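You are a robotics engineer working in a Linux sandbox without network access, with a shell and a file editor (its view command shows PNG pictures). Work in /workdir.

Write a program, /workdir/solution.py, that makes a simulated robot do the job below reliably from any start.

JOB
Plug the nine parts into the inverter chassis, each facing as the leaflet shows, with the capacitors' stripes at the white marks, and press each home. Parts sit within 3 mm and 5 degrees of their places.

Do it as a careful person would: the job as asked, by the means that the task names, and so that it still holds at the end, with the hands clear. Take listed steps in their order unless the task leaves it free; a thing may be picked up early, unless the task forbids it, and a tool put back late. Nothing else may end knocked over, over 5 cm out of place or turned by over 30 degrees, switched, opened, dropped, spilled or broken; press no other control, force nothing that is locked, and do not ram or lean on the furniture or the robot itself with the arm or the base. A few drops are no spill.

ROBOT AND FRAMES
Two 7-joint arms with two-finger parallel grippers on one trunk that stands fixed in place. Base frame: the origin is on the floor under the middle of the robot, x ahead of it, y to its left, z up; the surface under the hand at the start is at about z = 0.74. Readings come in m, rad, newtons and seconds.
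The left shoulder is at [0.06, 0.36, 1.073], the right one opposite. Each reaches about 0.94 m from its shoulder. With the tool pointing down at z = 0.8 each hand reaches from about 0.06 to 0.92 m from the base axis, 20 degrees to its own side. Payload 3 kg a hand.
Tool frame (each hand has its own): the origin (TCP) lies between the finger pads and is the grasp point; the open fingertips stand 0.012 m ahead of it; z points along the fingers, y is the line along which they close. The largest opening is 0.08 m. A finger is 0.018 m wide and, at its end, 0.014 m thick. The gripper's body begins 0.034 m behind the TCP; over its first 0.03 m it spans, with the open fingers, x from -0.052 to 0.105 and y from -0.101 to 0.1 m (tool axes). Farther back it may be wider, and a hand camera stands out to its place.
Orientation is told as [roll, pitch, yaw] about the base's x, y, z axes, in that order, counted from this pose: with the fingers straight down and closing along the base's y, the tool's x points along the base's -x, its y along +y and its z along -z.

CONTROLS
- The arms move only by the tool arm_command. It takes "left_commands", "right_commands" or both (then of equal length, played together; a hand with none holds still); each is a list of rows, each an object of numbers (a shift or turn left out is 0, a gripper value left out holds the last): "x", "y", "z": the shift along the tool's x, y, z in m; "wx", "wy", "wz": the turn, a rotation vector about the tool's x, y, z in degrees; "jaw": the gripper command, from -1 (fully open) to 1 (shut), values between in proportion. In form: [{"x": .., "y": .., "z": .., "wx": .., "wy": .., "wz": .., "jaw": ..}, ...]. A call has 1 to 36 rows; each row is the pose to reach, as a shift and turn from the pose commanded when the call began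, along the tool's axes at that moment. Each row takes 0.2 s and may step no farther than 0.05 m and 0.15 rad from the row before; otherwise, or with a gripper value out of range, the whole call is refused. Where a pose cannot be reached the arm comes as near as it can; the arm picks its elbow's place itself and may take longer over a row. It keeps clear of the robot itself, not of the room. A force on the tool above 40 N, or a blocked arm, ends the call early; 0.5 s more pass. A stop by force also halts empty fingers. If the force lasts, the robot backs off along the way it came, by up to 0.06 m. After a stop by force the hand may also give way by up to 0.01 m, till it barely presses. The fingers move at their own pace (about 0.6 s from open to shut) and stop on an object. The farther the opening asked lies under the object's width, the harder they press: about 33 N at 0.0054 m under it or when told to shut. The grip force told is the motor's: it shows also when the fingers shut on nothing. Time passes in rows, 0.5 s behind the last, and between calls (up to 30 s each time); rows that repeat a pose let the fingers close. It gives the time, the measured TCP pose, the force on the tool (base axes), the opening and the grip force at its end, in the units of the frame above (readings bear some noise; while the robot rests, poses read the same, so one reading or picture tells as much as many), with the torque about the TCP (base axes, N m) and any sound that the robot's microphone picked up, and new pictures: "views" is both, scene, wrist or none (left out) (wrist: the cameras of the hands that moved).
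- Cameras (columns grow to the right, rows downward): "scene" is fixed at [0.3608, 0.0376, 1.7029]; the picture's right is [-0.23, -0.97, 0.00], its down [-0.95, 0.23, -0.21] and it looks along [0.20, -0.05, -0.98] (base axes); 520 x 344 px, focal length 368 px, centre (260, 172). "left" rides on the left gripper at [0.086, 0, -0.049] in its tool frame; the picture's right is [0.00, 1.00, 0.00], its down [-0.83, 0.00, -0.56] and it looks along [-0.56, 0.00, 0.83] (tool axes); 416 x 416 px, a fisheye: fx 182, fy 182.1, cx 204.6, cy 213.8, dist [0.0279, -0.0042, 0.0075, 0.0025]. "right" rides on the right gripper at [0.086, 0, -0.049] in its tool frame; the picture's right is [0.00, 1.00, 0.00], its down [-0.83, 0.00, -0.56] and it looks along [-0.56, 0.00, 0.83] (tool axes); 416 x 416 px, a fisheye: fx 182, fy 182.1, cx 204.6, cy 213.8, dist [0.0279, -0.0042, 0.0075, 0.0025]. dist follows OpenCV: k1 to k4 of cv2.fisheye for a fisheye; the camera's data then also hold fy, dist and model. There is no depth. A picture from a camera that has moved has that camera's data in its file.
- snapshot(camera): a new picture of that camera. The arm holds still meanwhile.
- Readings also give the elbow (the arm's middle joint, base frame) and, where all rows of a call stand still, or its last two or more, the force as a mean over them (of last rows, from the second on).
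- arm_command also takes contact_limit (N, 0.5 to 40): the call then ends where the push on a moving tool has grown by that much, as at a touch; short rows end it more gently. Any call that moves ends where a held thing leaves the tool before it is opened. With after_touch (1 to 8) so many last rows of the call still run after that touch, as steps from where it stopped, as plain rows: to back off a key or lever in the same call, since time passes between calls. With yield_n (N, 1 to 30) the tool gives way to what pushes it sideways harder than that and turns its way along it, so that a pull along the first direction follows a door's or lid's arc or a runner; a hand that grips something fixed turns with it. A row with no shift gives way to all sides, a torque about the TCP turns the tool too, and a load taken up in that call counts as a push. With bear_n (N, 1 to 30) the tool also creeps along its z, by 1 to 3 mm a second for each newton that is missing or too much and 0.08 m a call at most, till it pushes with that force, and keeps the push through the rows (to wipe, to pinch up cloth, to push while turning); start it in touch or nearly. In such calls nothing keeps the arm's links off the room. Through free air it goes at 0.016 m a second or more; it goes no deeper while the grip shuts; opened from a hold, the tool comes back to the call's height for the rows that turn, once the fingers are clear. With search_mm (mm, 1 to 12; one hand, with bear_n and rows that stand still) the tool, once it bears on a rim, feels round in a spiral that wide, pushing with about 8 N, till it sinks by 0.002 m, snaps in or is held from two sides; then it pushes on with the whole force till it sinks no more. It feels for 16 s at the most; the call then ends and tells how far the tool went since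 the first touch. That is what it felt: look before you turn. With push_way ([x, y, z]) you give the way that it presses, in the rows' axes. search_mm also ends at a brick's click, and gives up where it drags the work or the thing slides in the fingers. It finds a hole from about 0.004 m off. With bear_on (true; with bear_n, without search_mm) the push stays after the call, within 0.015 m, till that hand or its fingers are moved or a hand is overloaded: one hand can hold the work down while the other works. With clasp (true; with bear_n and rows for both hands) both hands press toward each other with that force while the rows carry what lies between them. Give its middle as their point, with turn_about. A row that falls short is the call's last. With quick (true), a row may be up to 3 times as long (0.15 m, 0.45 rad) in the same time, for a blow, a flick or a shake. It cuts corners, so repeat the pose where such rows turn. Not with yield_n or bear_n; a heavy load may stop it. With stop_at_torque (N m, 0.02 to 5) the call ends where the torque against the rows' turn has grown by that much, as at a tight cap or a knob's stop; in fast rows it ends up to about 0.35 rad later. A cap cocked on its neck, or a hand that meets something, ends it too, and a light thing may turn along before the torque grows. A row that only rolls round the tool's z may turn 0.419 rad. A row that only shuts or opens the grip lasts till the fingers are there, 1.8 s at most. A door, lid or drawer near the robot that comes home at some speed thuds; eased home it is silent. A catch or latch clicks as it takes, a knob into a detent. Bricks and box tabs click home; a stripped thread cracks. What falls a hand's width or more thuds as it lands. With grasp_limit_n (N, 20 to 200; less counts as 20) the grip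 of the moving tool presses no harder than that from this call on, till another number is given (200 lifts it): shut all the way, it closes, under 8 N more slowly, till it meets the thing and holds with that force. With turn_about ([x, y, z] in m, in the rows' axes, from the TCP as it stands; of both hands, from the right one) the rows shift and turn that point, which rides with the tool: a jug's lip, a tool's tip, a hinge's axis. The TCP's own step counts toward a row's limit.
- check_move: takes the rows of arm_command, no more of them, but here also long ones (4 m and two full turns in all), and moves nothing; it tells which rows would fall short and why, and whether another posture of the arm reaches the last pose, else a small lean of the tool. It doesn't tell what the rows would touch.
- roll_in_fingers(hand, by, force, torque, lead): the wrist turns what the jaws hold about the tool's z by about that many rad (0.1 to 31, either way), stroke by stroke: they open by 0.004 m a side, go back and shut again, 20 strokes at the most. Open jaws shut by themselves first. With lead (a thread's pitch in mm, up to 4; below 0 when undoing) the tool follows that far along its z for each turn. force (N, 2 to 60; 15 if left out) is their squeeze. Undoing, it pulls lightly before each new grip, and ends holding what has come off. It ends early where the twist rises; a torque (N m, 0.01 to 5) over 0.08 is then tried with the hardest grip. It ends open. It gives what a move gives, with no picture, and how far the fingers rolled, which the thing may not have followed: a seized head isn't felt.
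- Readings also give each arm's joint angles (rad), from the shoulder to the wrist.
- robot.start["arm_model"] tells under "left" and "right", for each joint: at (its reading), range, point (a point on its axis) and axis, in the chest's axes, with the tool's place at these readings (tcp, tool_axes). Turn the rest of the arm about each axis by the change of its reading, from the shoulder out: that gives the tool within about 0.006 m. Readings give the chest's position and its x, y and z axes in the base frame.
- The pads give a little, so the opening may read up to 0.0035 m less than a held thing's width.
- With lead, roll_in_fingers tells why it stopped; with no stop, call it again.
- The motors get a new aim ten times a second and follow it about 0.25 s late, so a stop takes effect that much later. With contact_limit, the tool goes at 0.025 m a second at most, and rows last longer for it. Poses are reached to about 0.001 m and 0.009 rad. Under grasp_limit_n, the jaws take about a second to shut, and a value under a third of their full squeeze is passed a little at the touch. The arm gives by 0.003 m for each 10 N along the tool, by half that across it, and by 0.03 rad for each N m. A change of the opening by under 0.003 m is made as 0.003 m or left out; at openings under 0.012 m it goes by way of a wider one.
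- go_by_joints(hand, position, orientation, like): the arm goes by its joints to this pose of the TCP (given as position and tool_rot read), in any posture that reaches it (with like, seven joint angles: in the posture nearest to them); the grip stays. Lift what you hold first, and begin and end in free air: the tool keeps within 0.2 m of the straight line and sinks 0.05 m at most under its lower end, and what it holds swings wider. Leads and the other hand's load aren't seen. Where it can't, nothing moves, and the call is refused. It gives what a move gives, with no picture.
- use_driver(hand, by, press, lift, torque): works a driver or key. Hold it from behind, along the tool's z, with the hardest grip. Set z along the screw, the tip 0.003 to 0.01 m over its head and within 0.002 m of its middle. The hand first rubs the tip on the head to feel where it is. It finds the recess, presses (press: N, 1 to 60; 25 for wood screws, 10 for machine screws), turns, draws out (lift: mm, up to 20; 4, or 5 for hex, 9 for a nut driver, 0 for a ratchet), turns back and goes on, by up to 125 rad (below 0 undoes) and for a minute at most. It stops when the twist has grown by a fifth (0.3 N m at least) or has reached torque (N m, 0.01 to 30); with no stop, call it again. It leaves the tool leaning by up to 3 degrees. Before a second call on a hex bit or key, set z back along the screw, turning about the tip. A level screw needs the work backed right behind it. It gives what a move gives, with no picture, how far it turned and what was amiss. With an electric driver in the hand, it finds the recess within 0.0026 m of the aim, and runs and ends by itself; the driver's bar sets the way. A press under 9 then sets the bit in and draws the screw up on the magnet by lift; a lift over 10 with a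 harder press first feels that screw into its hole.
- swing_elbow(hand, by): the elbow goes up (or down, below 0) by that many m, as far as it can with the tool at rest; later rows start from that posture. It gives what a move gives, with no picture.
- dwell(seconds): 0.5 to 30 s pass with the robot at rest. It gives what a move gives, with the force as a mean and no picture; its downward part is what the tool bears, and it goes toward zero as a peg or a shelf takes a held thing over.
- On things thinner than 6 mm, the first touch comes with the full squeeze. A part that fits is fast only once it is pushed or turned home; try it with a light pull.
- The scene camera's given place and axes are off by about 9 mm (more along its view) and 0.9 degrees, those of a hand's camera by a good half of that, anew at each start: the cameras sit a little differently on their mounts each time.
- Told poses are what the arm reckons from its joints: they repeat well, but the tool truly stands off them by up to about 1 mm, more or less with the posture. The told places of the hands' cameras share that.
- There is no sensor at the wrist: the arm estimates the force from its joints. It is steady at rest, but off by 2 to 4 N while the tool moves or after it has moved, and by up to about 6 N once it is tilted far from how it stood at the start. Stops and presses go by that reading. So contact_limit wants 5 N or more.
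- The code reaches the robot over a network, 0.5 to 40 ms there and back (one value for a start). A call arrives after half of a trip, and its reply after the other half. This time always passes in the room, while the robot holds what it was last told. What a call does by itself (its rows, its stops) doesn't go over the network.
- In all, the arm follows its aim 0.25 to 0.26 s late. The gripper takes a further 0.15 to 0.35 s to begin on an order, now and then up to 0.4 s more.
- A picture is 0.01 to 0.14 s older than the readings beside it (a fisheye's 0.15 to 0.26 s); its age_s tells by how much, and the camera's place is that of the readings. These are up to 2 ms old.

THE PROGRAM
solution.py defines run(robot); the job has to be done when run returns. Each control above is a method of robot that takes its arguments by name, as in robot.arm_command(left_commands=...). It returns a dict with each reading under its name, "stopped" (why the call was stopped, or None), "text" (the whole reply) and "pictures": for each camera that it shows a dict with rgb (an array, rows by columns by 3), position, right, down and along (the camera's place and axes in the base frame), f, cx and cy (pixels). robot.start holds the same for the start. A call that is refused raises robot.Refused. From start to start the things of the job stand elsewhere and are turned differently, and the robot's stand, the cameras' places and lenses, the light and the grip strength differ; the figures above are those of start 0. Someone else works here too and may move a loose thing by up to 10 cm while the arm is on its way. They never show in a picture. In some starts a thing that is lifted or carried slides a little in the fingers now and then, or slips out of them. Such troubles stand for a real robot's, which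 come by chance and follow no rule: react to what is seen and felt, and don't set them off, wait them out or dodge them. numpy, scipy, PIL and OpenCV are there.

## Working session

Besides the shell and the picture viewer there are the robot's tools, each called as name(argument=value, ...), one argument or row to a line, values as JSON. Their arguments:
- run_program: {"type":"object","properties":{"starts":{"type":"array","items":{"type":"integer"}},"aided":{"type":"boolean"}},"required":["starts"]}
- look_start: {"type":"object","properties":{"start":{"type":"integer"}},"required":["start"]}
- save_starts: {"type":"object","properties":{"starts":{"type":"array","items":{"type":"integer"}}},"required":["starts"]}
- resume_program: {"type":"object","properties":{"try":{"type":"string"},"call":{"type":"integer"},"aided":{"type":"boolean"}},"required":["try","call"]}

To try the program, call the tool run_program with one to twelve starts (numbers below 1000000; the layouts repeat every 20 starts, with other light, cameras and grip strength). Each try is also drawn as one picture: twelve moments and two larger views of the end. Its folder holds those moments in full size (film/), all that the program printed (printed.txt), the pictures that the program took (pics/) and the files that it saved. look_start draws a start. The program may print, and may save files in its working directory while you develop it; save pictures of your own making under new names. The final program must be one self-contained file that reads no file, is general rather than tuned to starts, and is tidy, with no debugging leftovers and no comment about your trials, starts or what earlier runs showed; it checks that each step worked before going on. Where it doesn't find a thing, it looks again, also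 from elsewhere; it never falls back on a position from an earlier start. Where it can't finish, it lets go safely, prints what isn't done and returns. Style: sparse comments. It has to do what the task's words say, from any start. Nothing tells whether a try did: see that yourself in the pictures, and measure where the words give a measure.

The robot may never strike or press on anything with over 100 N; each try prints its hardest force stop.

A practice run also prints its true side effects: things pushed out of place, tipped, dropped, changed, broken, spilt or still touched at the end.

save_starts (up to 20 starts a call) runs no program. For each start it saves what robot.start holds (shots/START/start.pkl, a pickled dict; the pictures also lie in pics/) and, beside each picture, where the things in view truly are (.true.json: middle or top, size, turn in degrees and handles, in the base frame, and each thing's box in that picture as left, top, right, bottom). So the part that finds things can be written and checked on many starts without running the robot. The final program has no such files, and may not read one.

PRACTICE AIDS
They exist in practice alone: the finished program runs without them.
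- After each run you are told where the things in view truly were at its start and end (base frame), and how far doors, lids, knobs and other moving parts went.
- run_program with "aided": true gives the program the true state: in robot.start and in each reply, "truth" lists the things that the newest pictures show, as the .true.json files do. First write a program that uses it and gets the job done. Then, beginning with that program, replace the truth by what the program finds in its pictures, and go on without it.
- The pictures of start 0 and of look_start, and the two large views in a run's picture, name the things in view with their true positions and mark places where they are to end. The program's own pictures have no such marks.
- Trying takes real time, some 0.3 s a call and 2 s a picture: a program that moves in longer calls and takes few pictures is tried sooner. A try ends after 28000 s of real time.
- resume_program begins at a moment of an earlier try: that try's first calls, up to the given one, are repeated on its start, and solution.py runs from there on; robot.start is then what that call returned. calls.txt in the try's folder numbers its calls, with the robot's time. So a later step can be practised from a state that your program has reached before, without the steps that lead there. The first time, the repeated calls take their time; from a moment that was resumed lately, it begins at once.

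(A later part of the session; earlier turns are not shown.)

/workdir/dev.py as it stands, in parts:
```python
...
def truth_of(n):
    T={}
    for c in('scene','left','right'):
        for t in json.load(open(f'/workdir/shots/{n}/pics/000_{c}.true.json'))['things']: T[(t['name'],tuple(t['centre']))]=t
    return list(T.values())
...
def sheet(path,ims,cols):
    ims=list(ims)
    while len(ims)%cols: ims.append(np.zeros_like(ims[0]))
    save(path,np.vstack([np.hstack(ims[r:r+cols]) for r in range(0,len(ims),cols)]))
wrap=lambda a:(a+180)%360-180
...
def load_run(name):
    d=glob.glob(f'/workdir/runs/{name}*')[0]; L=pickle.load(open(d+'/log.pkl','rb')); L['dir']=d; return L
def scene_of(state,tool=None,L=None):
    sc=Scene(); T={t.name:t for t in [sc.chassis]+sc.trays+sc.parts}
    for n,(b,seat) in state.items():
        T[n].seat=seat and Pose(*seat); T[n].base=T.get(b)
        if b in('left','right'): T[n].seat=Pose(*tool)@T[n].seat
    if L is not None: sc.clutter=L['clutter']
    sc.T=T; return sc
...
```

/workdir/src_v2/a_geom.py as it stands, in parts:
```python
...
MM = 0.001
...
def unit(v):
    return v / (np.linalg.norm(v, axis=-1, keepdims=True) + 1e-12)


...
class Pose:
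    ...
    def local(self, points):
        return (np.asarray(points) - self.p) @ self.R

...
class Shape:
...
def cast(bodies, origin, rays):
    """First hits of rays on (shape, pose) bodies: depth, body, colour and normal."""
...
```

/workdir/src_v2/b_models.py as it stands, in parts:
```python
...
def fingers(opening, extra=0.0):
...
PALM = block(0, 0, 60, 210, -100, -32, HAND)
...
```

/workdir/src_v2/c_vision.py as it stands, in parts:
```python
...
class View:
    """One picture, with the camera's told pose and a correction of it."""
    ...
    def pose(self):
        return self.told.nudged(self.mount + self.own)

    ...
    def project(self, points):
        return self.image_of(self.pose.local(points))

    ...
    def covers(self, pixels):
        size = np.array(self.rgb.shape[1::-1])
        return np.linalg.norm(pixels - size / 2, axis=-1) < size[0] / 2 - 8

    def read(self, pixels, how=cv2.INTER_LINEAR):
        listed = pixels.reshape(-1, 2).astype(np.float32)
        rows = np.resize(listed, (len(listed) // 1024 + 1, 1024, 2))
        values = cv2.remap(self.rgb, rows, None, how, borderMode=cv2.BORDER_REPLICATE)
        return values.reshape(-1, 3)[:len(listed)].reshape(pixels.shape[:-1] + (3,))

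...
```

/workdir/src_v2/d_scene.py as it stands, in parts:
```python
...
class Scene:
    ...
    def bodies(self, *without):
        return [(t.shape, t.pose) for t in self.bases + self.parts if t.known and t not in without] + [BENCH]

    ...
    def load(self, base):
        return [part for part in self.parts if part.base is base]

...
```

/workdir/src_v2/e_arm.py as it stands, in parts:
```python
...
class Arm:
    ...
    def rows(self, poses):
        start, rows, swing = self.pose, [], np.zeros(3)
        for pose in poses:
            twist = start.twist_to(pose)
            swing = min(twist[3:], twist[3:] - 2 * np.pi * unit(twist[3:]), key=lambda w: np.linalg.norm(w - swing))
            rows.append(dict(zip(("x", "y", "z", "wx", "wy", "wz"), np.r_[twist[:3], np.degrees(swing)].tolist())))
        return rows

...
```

```bash
cd /workdir && cat src/g_hands.py src/h_job.py src/z_dev.py
```

```text
# ---------------------------------------------------------------- moving about and looking

class Hands:
    """Both arms, of which one works while the other rests."""

    def __init__(self, robot, scene):
        self.robot, self.scene = robot, scene
        self.arms = [Arm(robot, "left"), Arm(robot, "right")]

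    def view(self, arm, reply):
        view = arm.view(reply["pictures"][arm.side])
        keep(view, arm, reply['pictures'][arm.side]['rgb'])  # DEV
        return view.balance(self.scene.bodies())

    def look(self, arm):
        return self.view(arm, self.robot.snapshot(camera=arm.side))

    def headroom(self, arm, relief, places, turns, opening):
        """How far the hand and what it holds stay above everything at these poses."""
        gaps = [relief.clearance(places, turns, np.full(len(places), opening)), arm.wrist_gaps(relief, places, turns)]
        for part in self.scene.load(arm):
            points = part.seat(part.shape.skin(4 * MM)[0])
            gaps.append(relief.gaps(relief.wide, places[:, None] + points @ turns.transpose(0, 2, 1)))
        return np.min(gaps, axis=0)

    def above(self, arm, pose, opening, relief):
        """The pose drawn back, square to the fingers' closing line, till it is clear of everything."""
        way = unit(UP - pose.R[2, 1] * pose.R[:, 1])
        for _ in range(3):
            pose = pose.shifted(way * max(0.02 - self.headroom(arm, relief, pose.p[None], pose.R[None], opening)[0], 0))
        return pose

    def give_way(self, arm):
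        for other in self.arms:
            if other is not arm and np.linalg.norm(other.pose.p - other.rest_pose.p) > 0.02:
                self.travel(other, other.rest_pose)

    def travel(self, arm, goal, opening=None):
        """Goes up, across and down to the goal, or to as far above it as keeps the hand clear of everything."""
        if goal is not arm.rest_pose:
            self.give_way(arm)
        relief, start = self.scene.relief(*self.scene.load(arm)), arm.pose
        goal = self.above(arm, goal, opening or arm.width, relief)
        places, turns = arm.route(start, goal, 8 * MM, 0.07)
        level = max((places[:, 2] - self.headroom(arm, relief, places, turns, width)).max() + 0.018
                    for width in (arm.width, opening or arm.width))
        corners = [pose.shifted(UP * (level - pose.p[2])) for pose in (start, goal) if level > pose.p[2] + MM]
        arm.move(corners + [goal], opening)

    def circle_over(self, place, rolls=(-115, 0, 115), arm=None):
        """Pictures from several sides over a place, by the hand that holds something or else the nearer one."""
        arm = arm or min(self.arms, key=lambda a: (not self.scene.load(a), np.linalg.norm(place - a.shoulder)))
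        offset = np.maximum(place, (0.3, -1, 0)) - arm.shoulder
        offset[:2] = unit(offset[:2]) * np.clip(np.linalg.norm(offset[:2]), 0.36, 0.74)
        views = []
        for roll in rolls[::-1] if arm.roll > 0 else rolls:
            self.travel(arm, arm.facing(arm.shoulder + offset, roll), None if self.scene.load(arm) else WIDE_OPEN)
            views.append(self.look(arm))
        return views

    def withdraw(self, arm):
        """Notes a part that has fallen, lets go of anything caught by mistake and lifts the hand clear."""
        arm.call(self.robot.dwell, seconds=1.5)
        for part in self.scene.load(arm):
            if arm.width < part.width - 3 * MM:
                note("EVENT dropped", part.name, part.centre)  # DEV
                part.lose()
        if not self.scene.load(arm) and arm.width > 3 * MM and arm.reading("finger_force") > 10:
            arm.set_jaws(arm.width + 2 * SPARE)
        if arm.pose.p[2] < TABLE_TOP + 0.14:
            arm.move([arm.pose.shifted(0.04 * UP)], within=0.02)
        if arm.tangled:
            arm.untangle()


class Finder:
    """Finds the things, at first and after they have moved."""
    LOOKOUTS = [np.array([x, y, TABLE_TOP + 0.23]) for x in (0.38, 0.62) for y in (-0.5, -0.17, 0.17, 0.5)]

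    def __init__(self, hands):
        self.hands, self.scene = hands, hands.scene
        self.album, self.leeway = [], 0.0

    def search(self, thing, examine, views):
        """Looks for a thing in the views and then from one place after another."""
        thing.ruled_out = []
        if thing.known or views and examine(thing, views):
            return
        for spot in sorted(self.LOOKOUTS, key=lambda spot: np.linalg.norm(spot - thing.last_seen)):
            if examine(thing, self.hands.circle_over(spot)):
                return
        raise Trouble(f"the {thing.name} isn't in sight")

    def calibrate(self, arm):
        """Finds how the hand's camera sits on its mount, from views of the chassis; true if that worked."""
        scene, hands, chassis = self.scene, self.hands, self.scene.chassis
        views = hands.circle_over(chassis.pose.p + 0.10 * UP, (-135, -45, 45, 135), arm)
        hands.travel(arm, arm.facing(arm.pose.p - 0.025 * UP, 90 * np.sign(arm.roll)) @ Pose(R=about("y", 22)))
        views.append(hands.look(arm))
        chassis.lose()
        centres = [chassis.last_seen * (1, 1, 0) + BOARD_TOP * UP] + scene.base_seeds(chassis, views[1:4:2])[:1]
        chassis.put(best(scene.match_base(chassis, views[1:4:2], centre) for centre in centres)[1])
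        if scene.calibrate(views):
            self.album += views
            return True
        arm.mount[:] = 0
        return False

    def examine_chassis(self, chassis, views):
        for centre in self.scene.base_seeds(chassis, views):
            chassis.put(self.scene.match_base(chassis, views, centre)[1])
            if all(arm.mount.any() or self.calibrate(arm) or self.calibrate(arm) for arm in self.hands.arms):
                return True
            chassis.lose()
        return False

    def examine_base(self, base, views):
        """Looks closely at the likeliest places of the chassis or a tray; true if it is at one of them."""
        scene = self.scene
        for centre in scene.base_seeds(base, views):
            close = self.hands.circle_over(centre + 0.11 * UP)
            self.album += close
            rivals = [other for other in scene.bases if not other.known and other.colour == base.colour]
            _, pose, found = best(scene.match_base(other, close, centre) + (other,) for other in rivals)
            found.put(pose)
            if not scene.track_base(found, close):
                found.lose()
                continue
            for part in scene.load(found):
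                note("nest", part.name, scene.presence(part, part.pose, close))  # DEV
                if scene.presence(part, part.pose, close) < 0.2:
                    part.lose()
            if base.known:
                return True
        return False

    def examine_part(self, part, views):
        """Looks closely at the likeliest places of a part; true if it is at one of them."""
        scene = self.scene
        centres = [part.last_seen] + scene.part_seeds(part, views)
        note("seeds", part.name, np.array(centres))  # DEV
        for _, pose in sorted((scene.match_part(part, views, centre) for centre in centres), key=lambda m: -m[0]):
            centre = pose(part.shape.centre)
            tried = any(np.linalg.norm(centre - other) < 0.015 for other in part.ruled_out)
            if not tried and scene.presence(part, pose, views) > 0.15:
                part.put(pose)
                if scene.identify(part, self.hands.circle_over(centre + 0.055 * UP)):
                    note("found", part.name, part.centre, part.pose.yaw, part.pose.tilt)  # DEV
                    return True
                part.ruled_out.append(centre)
        return False

    def survey(self):
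        scene = self.scene
        self.album = [self.hands.view(arm, self.hands.robot.start) for arm in self.hands.arms]
        self.search(scene.chassis, self.examine_chassis, self.album[:2])
        for tray in scene.trays:
            self.search(tray, self.examine_base, self.album[:2] + self.album[2::3])
        scene.map_clutter(self.album)
        for part in scene.parts:
            if not part.known:
                self.examine_part(part, self.album[:2] + self.album[-6:])

    def review(self, place, suspects):
        """Looks round a place again, closely at the suspect parts, and finds what has moved."""
        scene = self.scene
        views = self.hands.circle_over(np.r_[place[:2], TABLE_TOP + 0.16])
        near = [t for t in scene.bases + scene.parts if t.known and np.linalg.norm(t.centre[:2] - place[:2]) < 0.2]
        for base in scene.bases:
            if base in near and not scene.track_base(base, views):
                base.lose()
        for base in scene.bases:
            self.search(base, self.examine_base, views)
        for part in scene.parts:
            if part in near and part.known and not part.held:
                seen = part in suspects and scene.track_part(part, views)
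                if not seen and scene.presence(part, part.pose, views) < (0.3 if part in suspects else -0.4):
                    part.lose()
        for part in scene.parts:
            if not part.known and not any(other.held for other in scene.parts):
                self.examine_part(part, views)
        self.leeway = 0.15

    def check(self, thing, view):
        """Corrects the pose of a thing from one view, which may be less clear just after a review."""
        track = self.scene.track_part if isinstance(thing, Part) else self.scene.track_base
        if thing is not None and not track(thing, [view], self.leeway):
            raise Trouble(f"the {thing.name} isn't where it was")


# ---------------------------------------------------------------- the job

class Job:
    def __init__(self, robot):
        self.scene = Scene()
        self.hands = Hands(robot, self.scene)
        self.finder = Finder(self.hands)

    def choose(self, part, homeward=True):
        for plan in itertools.islice(Planner(self.scene, self.hands.arms, part).plans(homeward), 24):
            pick, place = part.pose @ plan.grasp, plan.goal @ plan.grasp
            stations = [] if part.held else [pick.shifted(0.08 * UP), pick]
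            self.hands.give_way(plan.arm)
            note("plan", part.name, plan.arm.side, plan.cost, plan.grasp.p, 180 - pick.tilt, 180 - place.tilt, plan.width * 1000, plan.opening * 1000, plan.base and plan.base.name, plan.goal.p, plan.goal.tilt)  # DEV
            if plan.arm.can_follow(stations + [pick.shifted(0.08 * UP), place.shifted(0.07 * UP), place]):
                return plan
        raise Trouble("there is no way to take it and bring it on")

    def fetch(self, part):
        """Takes a part in the fingers; gives the plan that it was taken for."""
        hands = self.hands
        for _ in range(3):
            plan, before = self.choose(part), part.pose
            arm = plan.arm
            hands.travel(arm, part.pose @ plan.grasp, plan.opening)
            view = hands.look(arm)
            part.failed_grasps.append(plan.grasp)
            self.finder.check(part.base, view)
            self.finder.check(part, view)
            if part.pose.is_near(before, 3.5 * MM, 6):
                break
            part.failed_grasps.pop()
        target = part.pose @ plan.grasp
        arm.move([hands.above(arm, target, arm.width, self.scene.relief()), target], within=1.2 * MM, contact_limit=12)
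        arm.set_jaws(0)
        note("grip", arm.width * 1000, target.twist_to(arm.pose), arm.reading("wrist_force"))  # DEV
        if abs(arm.width + 0.5 * MM - plan.width) > 2 * MM:
            raise Trouble("the fingers didn't close on it as planned")
        part.base, part.seat = arm, plan.grasp.nudged(target.twist_to(arm.pose) * (1, 0, 1, 0, 1, 0)).inverse()
        part.width, part.undisturbed = arm.width, False
        return plan

    def line_up(self, part, plan):
        """Brings a held part over its goal and measures both; changes the plan if it no longer serves."""
        scene, arm = self.scene, part.base
        for _ in range(4):
            before = plan.goal @ part.seat.inverse()
            self.hands.travel(arm, before)
            sabotage(self, part, "hover")  # DEV
            view = self.hands.look(arm)
            if abs(arm.width - part.width) > 3 * MM:
                raise Trouble("it has left its place in the fingers")
            self.finder.check(plan.base, view)
            scene.track_held(part, view)
            if not plan.is_clear(part.seat.inverse(), scene.relief(part), -0.5 * MM):
                plan = self.choose(part)
            if before.is_near(plan.goal @ part.seat.inverse(), 4 * MM, 5):
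                break
        return plan

    def lower(self, part, plan, yaw=0.0):
        """Sets a held part on the table, or presses it into its nest or socket; true if it got there."""
        arm, aim = part.base, plan.goal @ flat(0, 0, 0, yaw) @ part.seat.inverse()
        arm.move([aim.shifted(13 * MM * UP)], within=MM, contact_limit=12)
        if plan.base is None:
            arm.follow([aim], contact_limit=8)
            return True
        snapped = arm.press(30 if plan.base is self.scene.chassis else 9, search_mm=4)
        note("plug", part.name, snapped, plan.goal.twist_to(part.pose))  # DEV
        return snapped or abs(plan.goal.local(part.pose.p)[2]) < 1.5 * MM

    def reseat(self, part, plan):
        """Squares up a held part that already stands in its socket and presses it; true if it is home."""
        arm, low = part.base, part.pressed or plan.goal.is_near(part.pose, 2.5 * MM, 12)
        arm.follow([Pose(part.pose.p, plan.goal.R) @ part.seat.inverse()], contact_limit=12)
        part.reseats += 1
        return arm.press(30, search_mm=2) or low

    def release(self, part, plan):
        """Lets go, lifts the hand and looks whether the part stays as it was put."""
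        scene, arm = self.scene, part.base
        part.put(part.pose if plan.base is None else plan.goal, plan.base)
        part.pressed = plan.base is scene.chassis
        part.failed_grasps, self.finder.leeway = [], 0.0
        arm.set_jaws(plan.opening)
        arm.move([self.hands.above(arm, arm.pose, arm.width, scene.relief())])
        view = self.hands.look(arm)
        self.finder.check(plan.base, view)
        self.finder.check(part, view)

    def deliver(self, part, plan):
        if plan.base is self.scene.chassis and plan.goal.is_near(part.pose, 9 * MM, 12) and self.reseat(part, plan):
            return self.release(part, plan)
        part.pressed = False
        for yaw in (0, 0, 3.5, -3.5):
            plan = self.line_up(part, plan)
            if self.lower(part, plan, yaw):
                return self.release(part, plan)
        return self.set_down(part)

    def set_down(self, part):
        plan = self.line_up(part, self.choose(part, homeward=False))
        if not self.lower(part, plan):
            raise Trouble("it doesn't go back in its nest")
        self.release(part, plan)

    def is_home(self, part):
        return (part.pressed and part.known and part.base is self.scene.chassis
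                and part.socket.is_near(part.seat, 3 * MM, 5 if part.reseats else 3.5))

    def regroup(self, part):
        """After a mishap: gets the hands clear and looks at how things stand."""
        place = part.centre if part.known else self.scene.chassis.pose.p if self.scene.chassis.known else part.last_seen
        for arm in self.hands.arms:
            self.hands.withdraw(arm)
        self.finder.review(place, [part])

    def attempt(self, name, step, *arguments):
        try:
            step(*arguments)
        except Trouble as trouble:
            print(f"{name}: {trouble}")
            note("TROUBLE", name, trouble)  # DEV
            return False
        return True

    def advance(self, part):
        """Brings a part one step on: home if it can, else to a handier place."""
        for other in self.scene.parts:
            if other.held and other is not part:
                self.set_down(other)
        self.finder.search(part, self.finder.examine_part, [])
        self.deliver(part, self.choose(part) if part.held else self.fetch(part))

    def install(self, part):
        orderly = True
        for _ in range(14):
            if not orderly:
                orderly = self.attempt(part.name, self.regroup, part)
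            elif self.is_home(part) or part.pressed and part.reseats > 1:
                return
            else:
                orderly = self.attempt(part.name, self.advance, part)

    def work(self):
        self.finder.survey()
        for _ in range(3):
            for part in self.scene.parts:
                self.install(part)
            self.attempt("last look", self.finder.review, self.scene.chassis.pose.p, self.scene.parts)
            if all(map(self.is_home, self.scene.parts)):
                return

    def clear_away(self, arm):
        self.hands.withdraw(arm)
        for part in self.scene.load(arm):
            self.set_down(part)
        self.hands.travel(arm, arm.rest_pose)

    def finish(self):
        for arm in self.hands.arms:
            any(self.attempt(f"{arm.side} hand", self.clear_away, arm) for _ in range(3))
        missing = [part.name for part in self.scene.parts if not self.is_home(part)]
        print("Not done: " + ", ".join(missing) if missing else "All nine parts are home.")


def run(robot):
    job = Job(robot)
    job.attempt("job", job.work)
    job.finish()


import pickle, time
KEPT, NOTES = [], []


def fmt(x):
    if isinstance(x, np.ndarray):
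        if x.shape == (6,) and abs(x[:3]).max() < 0.2:
            return "[%.1f %.1f %.1f | %.2f %.2f %.2f]" % (*(x[:3] * 1000), *np.degrees(x[3:]))
        return str(np.round(x, 4).tolist())
    if isinstance(x, (float, np.floating)):
        return "%.2f" % x
    return str(x)


def note(*what):
    NOTES.append("%6.1f v%d " % (time.process_time(), len(KEPT) - 1) + " ".join(fmt(x) for x in what))
    if "QUIET" not in globals():
        with open("notes.txt", "a") as f:
            f.write(NOTES[-1] + "\n")


def keep(view, arm, rgb):
    KEPT.append(dict(side=arm.side, rgb=rgb, position=view.told.p,
                     right=view.told.R[:, 0], down=view.told.R[:, 1], along=view.told.R[:, 2], f=view.focal[0],
                     fy=view.focal[1], cx=view.middle[0], cy=view.middle[1], dist=view.bend, width=arm.width,
                     tool=(arm.pose.p, arm.pose.R), joints=arm.reading("joint angles"), t=arm.reply.get("t"),
                     state=state_of(JOBS[-1])))


def state_of(job):
    return {t.name: (getattr(t.base, "name", getattr(t.base, "side", None)), t.seat and (t.seat.p, t.seat.R))
            for t in [job.scene.chassis] + job.scene.trays + job.scene.parts}


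def dump(job):
    pickle.dump(dict(views=KEPT, mounts={a.side: a.mount for a in job.hands.arms}, state=state_of(job),
                     clutter=job.scene.clutter), open("log.pkl", "wb"))


JOBS = []
_init = Job.__init__


def _new_init(self, robot):
    JOBS.append(self)
    _init(self, robot)


Job.__init__ = _new_init

SABOTAGE = {}
_run = run


def sabotage(job, part, moment):
    todo = SABOTAGE.get((part.name, moment))
    if todo:
        todo.pop(0)(job, part)


def run(robot):
    try:
        _run(robot)
    finally:
        note("end", robot.snapshot(camera="scene").get("t"))
        dump(JOBS[-1])
```

```bash
cd /workdir && cat dev.py crops.py brief.py ov.py vs.py; ls runs | tail -30; ls shots | head -30
```

```text
import glob,pickle,json,time,os,sys
exec(''.join(open(f).read() for f in sorted(glob.glob('/workdir/src/[a-z]_*.py'))))
from lib import save
def truth_of(n):
    T={}
    for c in('scene','left','right'):
        for t in json.load(open(f'/workdir/shots/{n}/pics/000_{c}.true.json'))['things']: T[(t['name'],tuple(t['centre']))]=t
    return list(T.values())
def overlay(v,sh,pose,others,size=350,pad=1.15,gamma=.7):
    e=Edges(v,sh,pose,others,1.5); px=v.project(pose(e.points)); al=v.project(pose(sh.corners)); c=(al.min(0)+al.max(0))/2; h=np.ptp(al,axis=0).max()/2*pad; s=size/2/h
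    M=np.array([[s,0,size/2-s*c[0]],[0,s,size/2-s*c[1]]]); im=cv2.warpAffine(v.rgb,M,(size,size),flags=cv2.INTER_CUBIC)
    im=np.clip(255*(np.maximum(im,0)/np.percentile(im,99.5))**gamma,0,255).astype(np.uint8)
    for p in px@M[:,:2].T+M[:,2]: cv2.circle(im,(int(round(p[0])),int(round(p[1]))),1 if size>500 else 0,(0,255,255),-1)
    return im
def sheet(path,ims,cols):
    ims=list(ims)
    while len(ims)%cols: ims.append(np.zeros_like(ims[0]))
    save(path,np.vstack([np.hstack(ims[r:r+cols]) for r in range(0,len(ims),cols)]))
wrap=lambda a:(a+180)%360-180
QUIET=True
def load_run(name):
    d=glob.glob(f'/workdir/runs/{name}*')[0]; L=pickle.load(open(d+'/log.pkl','rb')); L['dir']=d; return L
def scene_of(state,tool=None,L=None):
    sc=Scene(); T={t.name:t for t in [sc.chassis]+sc.trays+sc.parts}
    for n,(b,seat) in state.items():
        T[n].seat=seat and Pose(*seat); T[n].base=T.get(b)
        if b in('left','right'): T[n].seat=Pose(*tool)@T[n].seat
    if L is not None: sc.clutter=L['clutter']
    sc.T=T; return sc
def view_of(L,k,sc=None):
    c=L['views'][k]; v=View(c,L['mounts'][c['side']].copy(),(Shape(fingers(c['width'],1.5)+PALM),Pose(*c['tool'])))
    return v.balance((sc or scene_of(c['state'],c['tool'])).bodies())
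exec(open('/workdir/dev.py').read())
name=sys.argv[2]; out=[]
for r in sys.argv[3:]:
    L=load_run(r)
    for k,c in enumerate(L['views']):
        st=c['state']
        if st[name][1] is None or (st[name][0] in st and st[st[name][0]][1] is None) or k<18: continue
        sc=scene_of(st,c['tool']); t=sc.T[name]; v=View(c,L['mounts'][c['side']].copy(),None)
        loc=t.pose.local(v.pose.p)-t.shape.centre; d=np.linalg.norm(loc); px=v.project(t.centre)
        if d<0.15 and v.covers(px) and np.linalg.norm(px-208)<150 and px[1]<300:
            h=182*t.shape.radius/d*1.1; s=130/h; M=np.array([[s,0,130-s*px[0]],[0,s,130-s*px[1]]])
            im=cv2.warpAffine(np.array(c['rgb']),M,(260,260),flags=cv2.INTER_CUBIC); az=np.degrees(np.arctan2(loc[1],loc[0]))
            cv2.putText(im,f"{r[-2:]}:{k} az{az:.0f} el{np.degrees(np.arcsin(loc[2]/d)):.0f}",(2,14),0,.45,(0,255,255),1); out.append((az,d,im))
out.sort(key=lambda o:o[0]); print(len(out)); pick=[out[int(i)] for i in np.linspace(0,len(out)-1,min(len(out),18))]
sheet('/workdir/v/'+sys.argv[1]+'.png',[o[2] for o in pick],6)
import sys,glob,re
for r in sys.argv[1:]:
    for d in sorted(glob.glob(f'/workdir/runs/{r}*')):
        try: lines=open(d+'/notes.txt').read().splitlines()
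        except Exception as e: print(e); continue
        print('==',d.split('/')[-1],lines[-1][7:40])
        for l in lines:
            w=l.split(); k=w[2]; show=False
            nums=[float(x) for x in re.findall(r'-?\d+\.\d+',' '.join(w[3:]))]
            if k in('TROUBLE','refused','found','EVENT'): show=True
            elif k=='calibrate': show=nums[0]<0.55
            elif k=='miss': show=max(map(abs,nums[:3]))>2.5 or max(map(abs,nums[3:]))>1.5
            elif k=='check': show='every row' not in l
            elif k=='plan': show=' chassis ' not in l or nums[0]>7
            elif k=='press': show='snap' not in l
            elif k=='plug': show='True' not in l or max(map(abs,nums[:3]))>2.2 or max(map(abs,nums[3:6]))>2.5
            elif k=='nest': show=-0.6<nums[0]<0.5
            elif k=='held': show=nums[0]<0.5 or max(map(abs,nums[1:4]))>2 or max(map(abs,nums[4:7]))>3.5
            elif k=='track':
                if 'chassis' in l or 'tray' in l: show=nums[0]<0.54 or nums[1]<0.3 or (max(map(abs,nums[2:5]))>3.2)
                else: show=nums[0]<0.6 or nums[0]+nums[1]<1.0 or max(map(abs,nums[2:5]))>2.2 or max(map(abs,nums[5:8]))>3
            if show: print(l[7:190])
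# ov.py OUT RUN:view:part ... overlays with the state before and after that view
exec(open('/workdir/dev.py').read())
ims=[]
for a in sys.argv[2:]:
    r,k,name=a.split(':'); k=int(k); L=load_run(r); c=L['views'][k]
    sc=scene_of(c['state'],c['tool']); v=view_of(L,k,sc); name=[n for n in sc.T if name in n][0]; t=sc.T[name]
    if c['state'][name][0] in('left','right'):
        t.base=type('A',(Arm,),{'pose':Pose(*c['tool']),'__init__':lambda s:None})(); t.seat=Pose(*c['state'][name][1])
    ims.append(overlay(v,t.shape,t.pose,sc.bodies(t),400,1.5))
    if t in sc.bases: sc.track_base(t,[v],1)
    elif t.held: sc.track_held(t,v)
    else:
        if t.base is not None: sc.track_base(t.base,[v],1)
        t.undisturbed=t.base is t.holder and t.nest.is_near(t.seat,3*MM,5); sc.track_part(t,[v],1)
    print(NOTES[-1][7:]); ims.append(overlay(v,t.shape,t.pose,sc.bodies(t),400,1.5))
sheet('/workdir/v/'+sys.argv[1]+'.png',ims,4 if len(ims)>2 else 2)
# vs.py OUT RUN k k k ... plain views
exec(open('/workdir/dev.py').read())
L=load_run(sys.argv[2]); ims=[]
for k in map(int,sys.argv[3:]):
    im=np.array(L['views'][k]['rgb']).copy(); cv2.putText(im,f"v{k} t{L['views'][k]['t']}",(4,16),0,.5,(255,255,0),1); ims.append(im)
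sheet('/workdir/v/'+sys.argv[1]+'.png',ims,4)
002_start6
003_start0
004_start0
005_start13
006_start13
007_start13
008_start1
009_start1
010_start13
011_start21
011_start23
011_start24
011_start31
012_start13
013_start13
014_start41
014_start43
015_start40
015_start42
015_start45
015_start46
015_start47
015_start48
015_start49
015_start50
015_start52
015_start54
015_start55
015_start56
0
1
10
11
12
13
14
15
16
17
18
19
2
3
4
5
6
7
8
9
```

```bash
cd /workdir && python3 - <<'E'
import json,glob
for s in range(20):
    fs=glob.glob(f'shots/{s}/**/*scene*.true.json',recursive=True)
    if not fs: print(s,'none'); continue
    d=json.load(open(fs[0]))
    if s==0: print(json.dumps(d)[:1500])
    things=d if isinstance(d,list) else d.get('things',d)
    try:
        print(s,[(t['name'][:14],round(t.get('turn',t.get('turn_deg',0)))) for t in things])
    except Exception as e: print(e); break
E
```

```text
{"time_s": 0.0, "things": [{"name": "inverter chassis", "centre": [0.563, 0.045, 0.768], "size": [0.23, 0.15, 0.056], "yaw": -107.0, "tilt": 0, "foot_top_z": [0.74, 0.796], "box": [183, 140, 279, 206]}, {"name": "link capacitor", "centre": [0.64, 0.318, 0.772], "size": [0.035, 0.035, 0.05], "yaw": -90.0, "tilt": 0, "foot_top_z": [0.747, 0.797], "box": [112, 158, 130, 172]}, {"name": "link capacitor", "centre": [0.64, 0.242, 0.772], "size": [0.035, 0.035, 0.05], "yaw": -90.0, "tilt": 0, "foot_top_z": [0.747, 0.797], "box": [141, 151, 159, 167]}, {"name": "green terminal block", "centre": [0.503, 0.331, 0.759], "size": [0.022, 0.016, 0.028], "yaw": -179.0, "tilt": 0, "foot_top_z": [0.745, 0.773]}, {"name": "cartridge fuse", "centre": [0.544, 0.25, 0.76], "size": [0.051, 0.014, 0.014], "yaw": -90.0, "tilt": 11, "foot_top_z": [0.752, 0.768], "box": [144, 194, 166, 203]}, {"name":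 "yellow relay", "centre": [0.654, -0.167, 0.767], "size": [0.029, 0.022, 0.041], "yaw": -94.0, "tilt": 0, "foot_top_z": [0.747, 0.788], "box": [297, 115, 311, 129]}, {"name": "orange terminal block", "centre": [0.648, -0.247, 0.761], "size": [0.033, 0.016, 0.028], "yaw": -94.0, "tilt": 0, "foot_top_z": [0.747, 0.775], "box": [326, 114, 340, 123]}, {"name": "driver card", "centre": [0.593, -0.162, 0.77], "size": [0.044, 0.011, 0.047], "yaw": -94.0, "tilt": 0, "foot_top_z": [0.747, 0.794], "box": [299, 138, 317, 149]}, {"name": "driver card", "centre": [0.587, -0.242, 0.77], "size": [0.044, 0.011, 0.047], 
0 [('inverter chass', 0), ('link capacitor', 0), ('link capacitor', 0), ('green terminal', 0), ('cartridge fuse', 0), ('yellow relay', 0), ('orange termina', 0), ('driver card', 0), ('driver card', 0), ('control module', 0), ('module tray', 0), ('capacitor tray', 0), ('yellow banana ', 0), ('yellow banana ', 0), ('blue banana pl', 0), ('blue banana pl', 0)]
1 [('inverter chass', 0), ('link capacitor', 0), ('link capacitor', 0), ('green terminal', 0), ('cartridge fuse', 0), ('yellow relay', 0), ('orange termina', 0), ('driver card', 0), ('driver card', 0), ('control module', 0), ('capacitor tray', 0), ('module tray', 0), ('yellow banana ', 0), ('yellow banana ', 0), ('blue banana pl', 0), ('blue banana pl', 0)]
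2 [('inverter chass', 0), ('link capacitor', 0), ('link capacitor', 0), ('green terminal', 0), ('cartridge fuse', 0), ('yellow relay', 0), ('orange termina', 0), ('driver card', 0), ('driver card', 0), ('control module', 0), ('capacitor tray', 0), ('module tray', 0), ('green banana p', 0), ('green banana p', 0), ('black banana p', 0), ('black banana p', 0)]
3 [('inverter chass', 0), ('link capacitor', 0), ('link capacitor', 0), ('green terminal', 0), ('cartridge fuse', 0), ('yellow relay', 0), ('orange termina', 0), ('driver card', 0), ('driver card', 0), ('control module', 0), ('module tray', 0), ('capacitor tray', 0), ('green banana p', 0), ('green banana p', 0), ('black banana p', 0), ('yellow banana ', 0)]
4 [('inverter chass', 0), ('link capacitor', 0), ('link capacitor', 0), ('green terminal', 0), ('cartridge fuse', 0), ('yellow relay', 0), ('orange termina', 0), ('driver card', 0), ('driver card', 0), ('control module', 0), ('module tray', 0), ('capacitor tray', 0), ('yellow banana ', 0), ('yellow banana ', 0), ('green banana p', 0), ('green banana p', 0)]
5 [('inverter chass', 0), ('link capacitor', 0), ('link capacitor', 0), ('green terminal', 0), ('cartridge fuse', 0), ('yellow relay', 0), ('orange termina', 0), ('driver card', 0), ('driver card', 0), ('control module', 0), ('module tray', 0), ('capacitor tray', 0), ('green banana p', 0), ('green banana p', 0), ('yellow banana ', 0), ('yellow banana ', 0)]
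6 [('inverter chass', 0), ('link capacitor', 0), ('link capacitor', 0), ('green terminal', 0), ('cartridge fuse', 0), ('yellow relay', 0), ('orange termina', 0), ('driver card', 0), ('driver card', 0), ('control module', 0), ('capacitor tray', 0), ('module tray', 0), ('yellow banana ', 0), ('green banana p', 0), ('blue banana pl', 0), ('yellow banana ', 0)]
7 [('inverter chass', 0), ('link capacitor', 0), ('link capacitor', 0), ('green terminal', 0), ('cartridge fuse', 0), ('yellow relay', 0), ('orange termina', 0), ('driver card', 0), ('driver card', 0), ('control module', 0), ('module tray', 0), ('yellow banana ', 0), ('yellow banana ', 0), ('blue banana pl', 0), ('blue banana pl', 0), ('white banana p', 0)]
8 [('inverter chass', 0), ('link capacitor', 0), ('link capacitor', 0), ('green terminal', 0), ('cartridge fuse', 0), ('yellow relay', 0), ('orange termina', 0), ('driver card', 0), ('driver card', 0), ('control module', 0), ('module tray', 0), ('capacitor tray', 0), ('yellow banana ', 0), ('blue banana pl', 0), ('yellow banana ', 0), ('blue banana pl', 0)]
9 [('inverter chass', 0), ('link capacitor', 0), ('link capacitor', 0), ('green terminal', 0), ('cartridge fuse', 0), ('yellow relay', 0), ('orange termina', 0), ('driver card', 0), ('driver card', 0), ('control module', 0), ('module tray', 0), ('capacitor tray', 0), ('yellow banana ', 0), ('blue banana pl', 0), ('yellow banana ', 0), ('blue banana pl', 0)]
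10 [('inverter chass', 0), ('link capacitor', 0), ('link capacitor', 0), ('green terminal', 0), ('cartridge fuse', 0), ('yellow relay', 0), ('orange termina', 0), ('driver card', 0), ('driver card', 0), ('control module', 0), ('capacitor tray', 0), ('module tray', 0), ('green banana p', 0), ('green banana p', 0), ('black banana p', 0), ('black banana p', 0)]
11 [('inverter chass', 0), ('link capacitor', 0), ('link capacitor', 0), ('green terminal', 0), ('cartridge fuse', 0), ('yellow relay', 0), ('orange termina', 0), ('driver card', 0), ('driver card', 0), ('control module', 0), ('module tray', 0), ('capacitor tray', 0)]
12 [('inverter chass', 0), ('link capacitor', 0), ('link capacitor', 0), ('green terminal', 0), ('cartridge fuse', 0), ('yellow relay', 0), ('orange termina', 0), ('driver card', 0), ('driver card', 0), ('control module', 0), ('capacitor tray', 0), ('module tray', 0), ('yellow banana ', 0), ('blue banana pl', 0), ('yellow banana ', 0), ('blue banana pl', 0)]
13 [('inverter chass', 0), ('link capacitor', 0), ('link capacitor', 0), ('green terminal', 0), ('cartridge fuse', 0), ('yellow relay', 0), ('orange termina', 0), ('driver card', 0), ('driver card', 0), ('control module', 0), ('module tray', 0), ('capacitor tray', 0), ('yellow banana ', 0), ('yellow banana ', 0), ('blue banana pl', 0), ('blue banana pl', 0)]
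14 [('inverter chass', 0), ('link capacitor', 0), ('link capacitor', 0), ('green terminal', 0), ('cartridge fuse', 0), ('yellow relay', 0), ('orange termina', 0), ('driver card', 0), ('driver card', 0), ('control module', 0), ('module tray', 0), ('capacitor tray', 0), ('yellow banana ', 0), ('green banana p', 0), ('yellow banana ', 0), ('green banana p', 0)]
15 [('inverter chass', 0), ('link capacitor', 0), ('link capacitor', 0), ('green terminal', 0), ('cartridge fuse', 0), ('yellow relay', 0), ('orange termina', 0), ('driver card', 0), ('driver card', 0), ('control module', 0), ('capacitor tray', 0), ('module tray', 0), ('blue banana pl', 0), ('blue banana pl', 0), ('yellow banana ', 0), ('white banana p', 0)]
16 [('inverter chass', 0), ('link capacitor', 0), ('link capacitor', 0), ('green terminal', 0), ('cartridge fuse', 0), ('yellow relay', 0), ('orange termina', 0), ('driver card', 0), ('driver card', 0), ('control module', 0), ('capacitor tray', 0), ('module tray', 0), ('green banana p', 0), ('green banana p', 0), ('black banana p', 0)]
17 [('inverter chass', 0), ('link capacitor', 0), ('link capacitor', 0), ('green terminal', 0), ('cartridge fuse', 0), ('yellow relay', 0), ('orange termina', 0), ('driver card', 0), ('driver card', 0), ('control module', 0), ('capacitor tray', 0), ('module tray', 0), ('green banana p', 0), ('green banana p', 0), ('black banana p', 0), ('black banana p', 0)]
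18 [('inverter chass', 0), ('link capacitor', 0), ('link capacitor', 0), ('green terminal', 0), ('cartridge fuse', 0), ('yellow relay', 0), ('orange termina', 0), ('driver card', 0), ('driver card', 0), ('control module', 0), ('capacitor tray', 0), ('green banana p', 0), ('green banana p', 0), ('black banana p', 0), ('black banana p', 0), ('red banana plu', 0)]
19 [('inverter chass', 0), ('link capacitor', 0), ('link capacitor', 0), ('green terminal', 0), ('cartridge fuse', 0), ('yellow relay', 0), ('orange termina', 0), ('driver card', 0), ('driver card', 0), ('control module', 0), ('module tray', 0), ('capacitor tray', 0)]
```

```bash
cd /workdir && cat > t11.py <<'E'
exec(open('/workdir/dev.py').read())
for s in range(20):
    T=truth_of(s); trays={t['name']:t for t in T if 'tray' in t['name']}
    out=[]
    for t in T:
        if 'tray' in t['name'] or 'banana' in t['name'] or 'chassis' in t['name']: continue
        tr=trays.get('capacitor tray' if any(k in t['name'] for k in('capac','green','fuse')) else 'module tray')
        if tr is None: out.append((t['name'][:8],'?')); continue
        d=wrap(t['yaw']-tr['yaw'])
        if abs(d)>2 or t['tilt']>2: out.append((t['name'][:14],round(d),t['tilt'],t['foot_top_z']))
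    print(s,len(T),out)
E
OMP_NUM_THREADS=1 python3 t11.py
```

```text
0 16 [('green terminal', -89, 0, [0.745, 0.773]), ('cartridge fuse', 0, 11, [0.752, 0.768]), ('control module', -134, 0, [0.745, 0.77])]
1 16 [('green terminal', 127, 90, [0.74, 0.762]), ('cartridge fuse', 0, 11, [0.752, 0.768]), ('control module', -32, 42, [0.736, 0.776])]
2 16 [('green terminal', 109, 90, [0.74, 0.756]), ('cartridge fuse', 0, 11, [0.752, 0.768]), ('control module', -175, 0, [0.745, 0.77])]
3 16 [('green terminal', -130, 90, [0.745, 0.761]), ('cartridge fuse', 0, 11, [0.752, 0.768]), ('control module', -174, 42, [0.731, 0.771])]
4 16 [('green terminal', -105, 0, [0.745, 0.773]), ('cartridge fuse', 0, 11, [0.752, 0.768])]
5 16 [('green terminal', -145, 0, [0.745, 0.773]), ('cartridge fuse', 0, 11, [0.752, 0.768]), ('control module', 9, 0, [0.745, 0.77])]
6 16 [('green terminal', 170, 90, [0.74, 0.756]), ('cartridge fuse', 0, 11, [0.752, 0.768]), ('control module', 11, 42, [0.736, 0.776])]
7 16 [('link cap', '?'), ('link cap', '?'), ('green te', '?'), ('cartridg', '?'), ('control module', -151, 0, [0.745, 0.77])]
8 16 [('green terminal', -79, 90, [0.745, 0.767]), ('cartridge fuse', 0, 11, [0.752, 0.768])]
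9 16 [('green terminal', 114, 0, [0.74, 0.768]), ('cartridge fuse', 0, 11, [0.752, 0.768]), ('control module', -167, 0, [0.74, 0.765])]
10 16 [('green terminal', 168, 0, [0.745, 0.773]), ('cartridge fuse', 0, 11, [0.752, 0.768]), ('control module', 45, 0, [0.745, 0.77])]
11 12 [('green terminal', 12, 0, [0.74, 0.768]), ('cartridge fuse', 0, 11, [0.752, 0.768]), ('control module', 15, 19, [0.741, 0.774])]
12 16 [('green terminal', -62, 0, [0.74, 0.768]), ('cartridge fuse', 0, 11, [0.752, 0.768]), ('control module', 150, 0, [0.745, 0.77])]
13 16 [('green terminal', -142, 0, [0.74, 0.768]), ('cartridge fuse', 0, 11, [0.752, 0.768]), ('control module', -22, 0, [0.745, 0.77])]
14 16 [('green terminal', 76, 0, [0.74, 0.768]), ('cartridge fuse', 0, 11, [0.752, 0.768]), ('control module', -92, 0, [0.745, 0.77])]
15 16 [('green terminal', 77, 0, [0.74, 0.768]), ('cartridge fuse', 0, 11, [0.752, 0.768]), ('control module', 28, 42, [0.736, 0.776])]
16 15 [('green terminal', -180, 0, [0.745, 0.773]), ('cartridge fuse', 0, 11, [0.752, 0.768]), ('control module', -180, 0, [0.74, 0.765])]
17 16 [('green terminal', 50, 0, [0.745, 0.773]), ('cartridge fuse', 0, 11, [0.752, 0.768]), ('control module', -21, 42, [0.736, 0.776])]
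18 16 [('green terminal', -61, 0, [0.74, 0.768]), ('cartridge fuse', 0, 11, [0.752, 0.768]), ('yellow r', '?'), ('orange t', '?'), ('driver c', '?'), ('driver c', '?'), ('control ', '?')]
19 12 [('green terminal', 100, 0, [0.74, 0.768]), ('cartridge fuse', 0, 11, [0.752, 0.768]), ('control module', -41, 0, [0.745, 0.77])]
```

```bash
cd /workdir && cat > t12.py <<'E'
# rectified faces of the relay
exec(open('/workdir/dev.py').read())
out=[]
for r in sys.argv[2:]:
    L=load_run(r)
    for k,c in enumerate(L['views']):
        st=c['state']; name='relay'
        if st[name][1] is None or (st[name][0] in st and st[st[name][0]][1] is None) or k<18: continue
        nxt=L['views'][k+1]['state'] if k+1<len(L['views']) else L['state']
        sc=scene_of(st,c['tool']); t=sc.T[name]; v=View(c,L['mounts'][c['side']].copy(),(Shape(fingers(c['width'],1.5)+PALM),Pose(*c['tool'])))
        loc=t.pose.local(v.pose.p)-t.shape.centre; d=np.linalg.norm(loc); px=v.project(t.centre)
        if d>0.17 or not v.covers(px): continue
        for side in(-1,1):
            cos=side*(loc[1]-side*0.0107)/d
            if cos<0.25: continue
            g=np.stack(np.meshgrid(np.linspace(-20,20,160)*-side,[side*10.7],np.linspace(45,-3,192),indexing='ij'),-1)[:,0].transpose(1,0,2)*MM
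            im=np.clip(v.read(v.project(t.pose(g)),cv2.INTER_CUBIC),0,255).astype(np.uint8)
            cv2.putText(im,f"{r[-2:]}:{k} s{side} c{cos:.2f} d{d*1000:.0f}",(2,12),0,.38,(0,255,255),1); out.append((side,-cos/d,im))
out.sort(key=lambda o:o[:2]); print(len(out))
a=[o for o in out if o[0]<0]; b=[o for o in out if o[0]>0]
pick=[a[int(i)] for i in np.linspace(0,len(a)-1,20)]+[b[int(i)] for i in np.linspace(0,len(b)-1,10)]
sheet('/workdir/v/'+sys.argv[1]+'.png',[o[2] for o in pick],10)
E
OMP_NUM_THREADS=1 python3 t12.py faces 015_start40 015_start42 015_start45 015_start46 015_start47 015_start48 015_start49 015_start50 015_start52 015_start54 015_start55 015_start56
```

```text
64
```

View /workdir/v/faces.png

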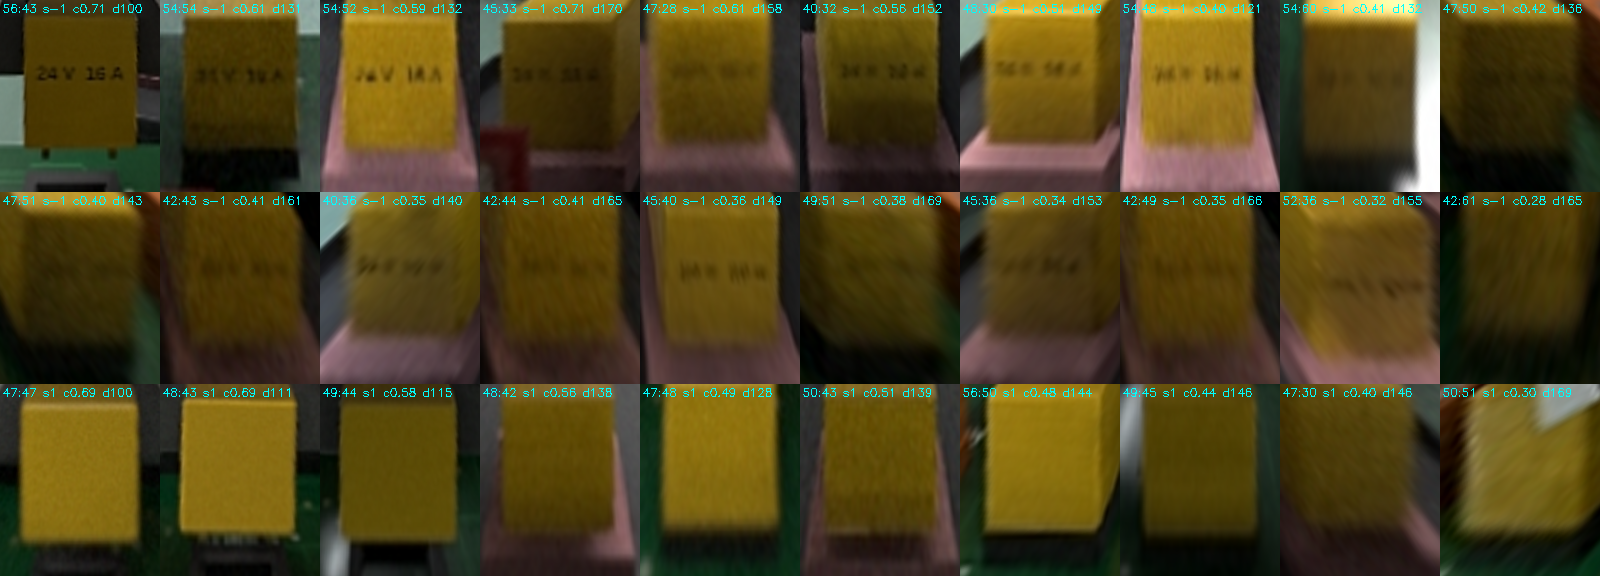

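```bash
cd /workdir && cat > t13.py <<'E'
exec(open('/workdir/dev.py').read())
out=[]
for r in sys.argv[1:]:
    L=load_run(r)
    for k,c in enumerate(L['views']):
        st=c['state']; name='relay'
        if st[name][1] is None or (st[name][0] in st and st[st[name][0]][1] is None) or k<18: continue
        sc=scene_of(st,c['tool']); t=sc.T[name]; v=View(c,L['mounts'][c['side']].copy(),(Shape(fingers(c['width'],1.5)+PALM),Pose(*c['tool'])))
        loc=t.pose.local(v.pose.p)-t.shape.centre; d=np.linalg.norm(loc); px=v.project(t.centre)
        if d>0.2 or not v.covers(px): continue
        for side in(-1,1):
            cos=side*(loc[1]-side*0.0107)/d
            if cos<0.2: continue
            g=np.stack(np.meshgrid(np.arange(18,35),[side*10.7],np.arange(-10,11),indexing='ij'),-1)[:,0,:,::-1]*MM
            w=t.pose(g); dist=np.linalg.norm(w-v.pose.p,axis=-1)
            dep=cast(sc.bodies(t)+[v.hand],v.pose.p,unit(w-v.pose.p).reshape(-1,3))[0].reshape(dist.shape)
            if (dep<dist).any(): continue
            px=v.project(w); rows=np.log(v.read(px)[...,:2].mean((1,2))+5)
            dip=((rows[:-8]+rows[8:])/2-rows[4:-4])
            area=abs(np.cross(px[-1,0]-px[0,0],px[0,-1]-px[0,0])); h=area/np.linalg.norm(px[0,-1]-px[0,0])
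            out.append((side,h,dip[2:-2].max(),dip[4],r[-2:],k))
for o in sorted(out): print('%2d h%.1f dip %.3f mid %.3f %s:%d'%o)
E
OMP_NUM_THREADS=1 python3 t13.py 014_start41 014_start43 015_start40 015_start42 015_start45 015_start46 015_start47 015_start48 015_start49 015_start50 015_start52 015_start54 015_start55 015_start56 2>&1 | grep -v Deprec | grep -v area= | column -c 200
```

```text
bash: column: command not found
```

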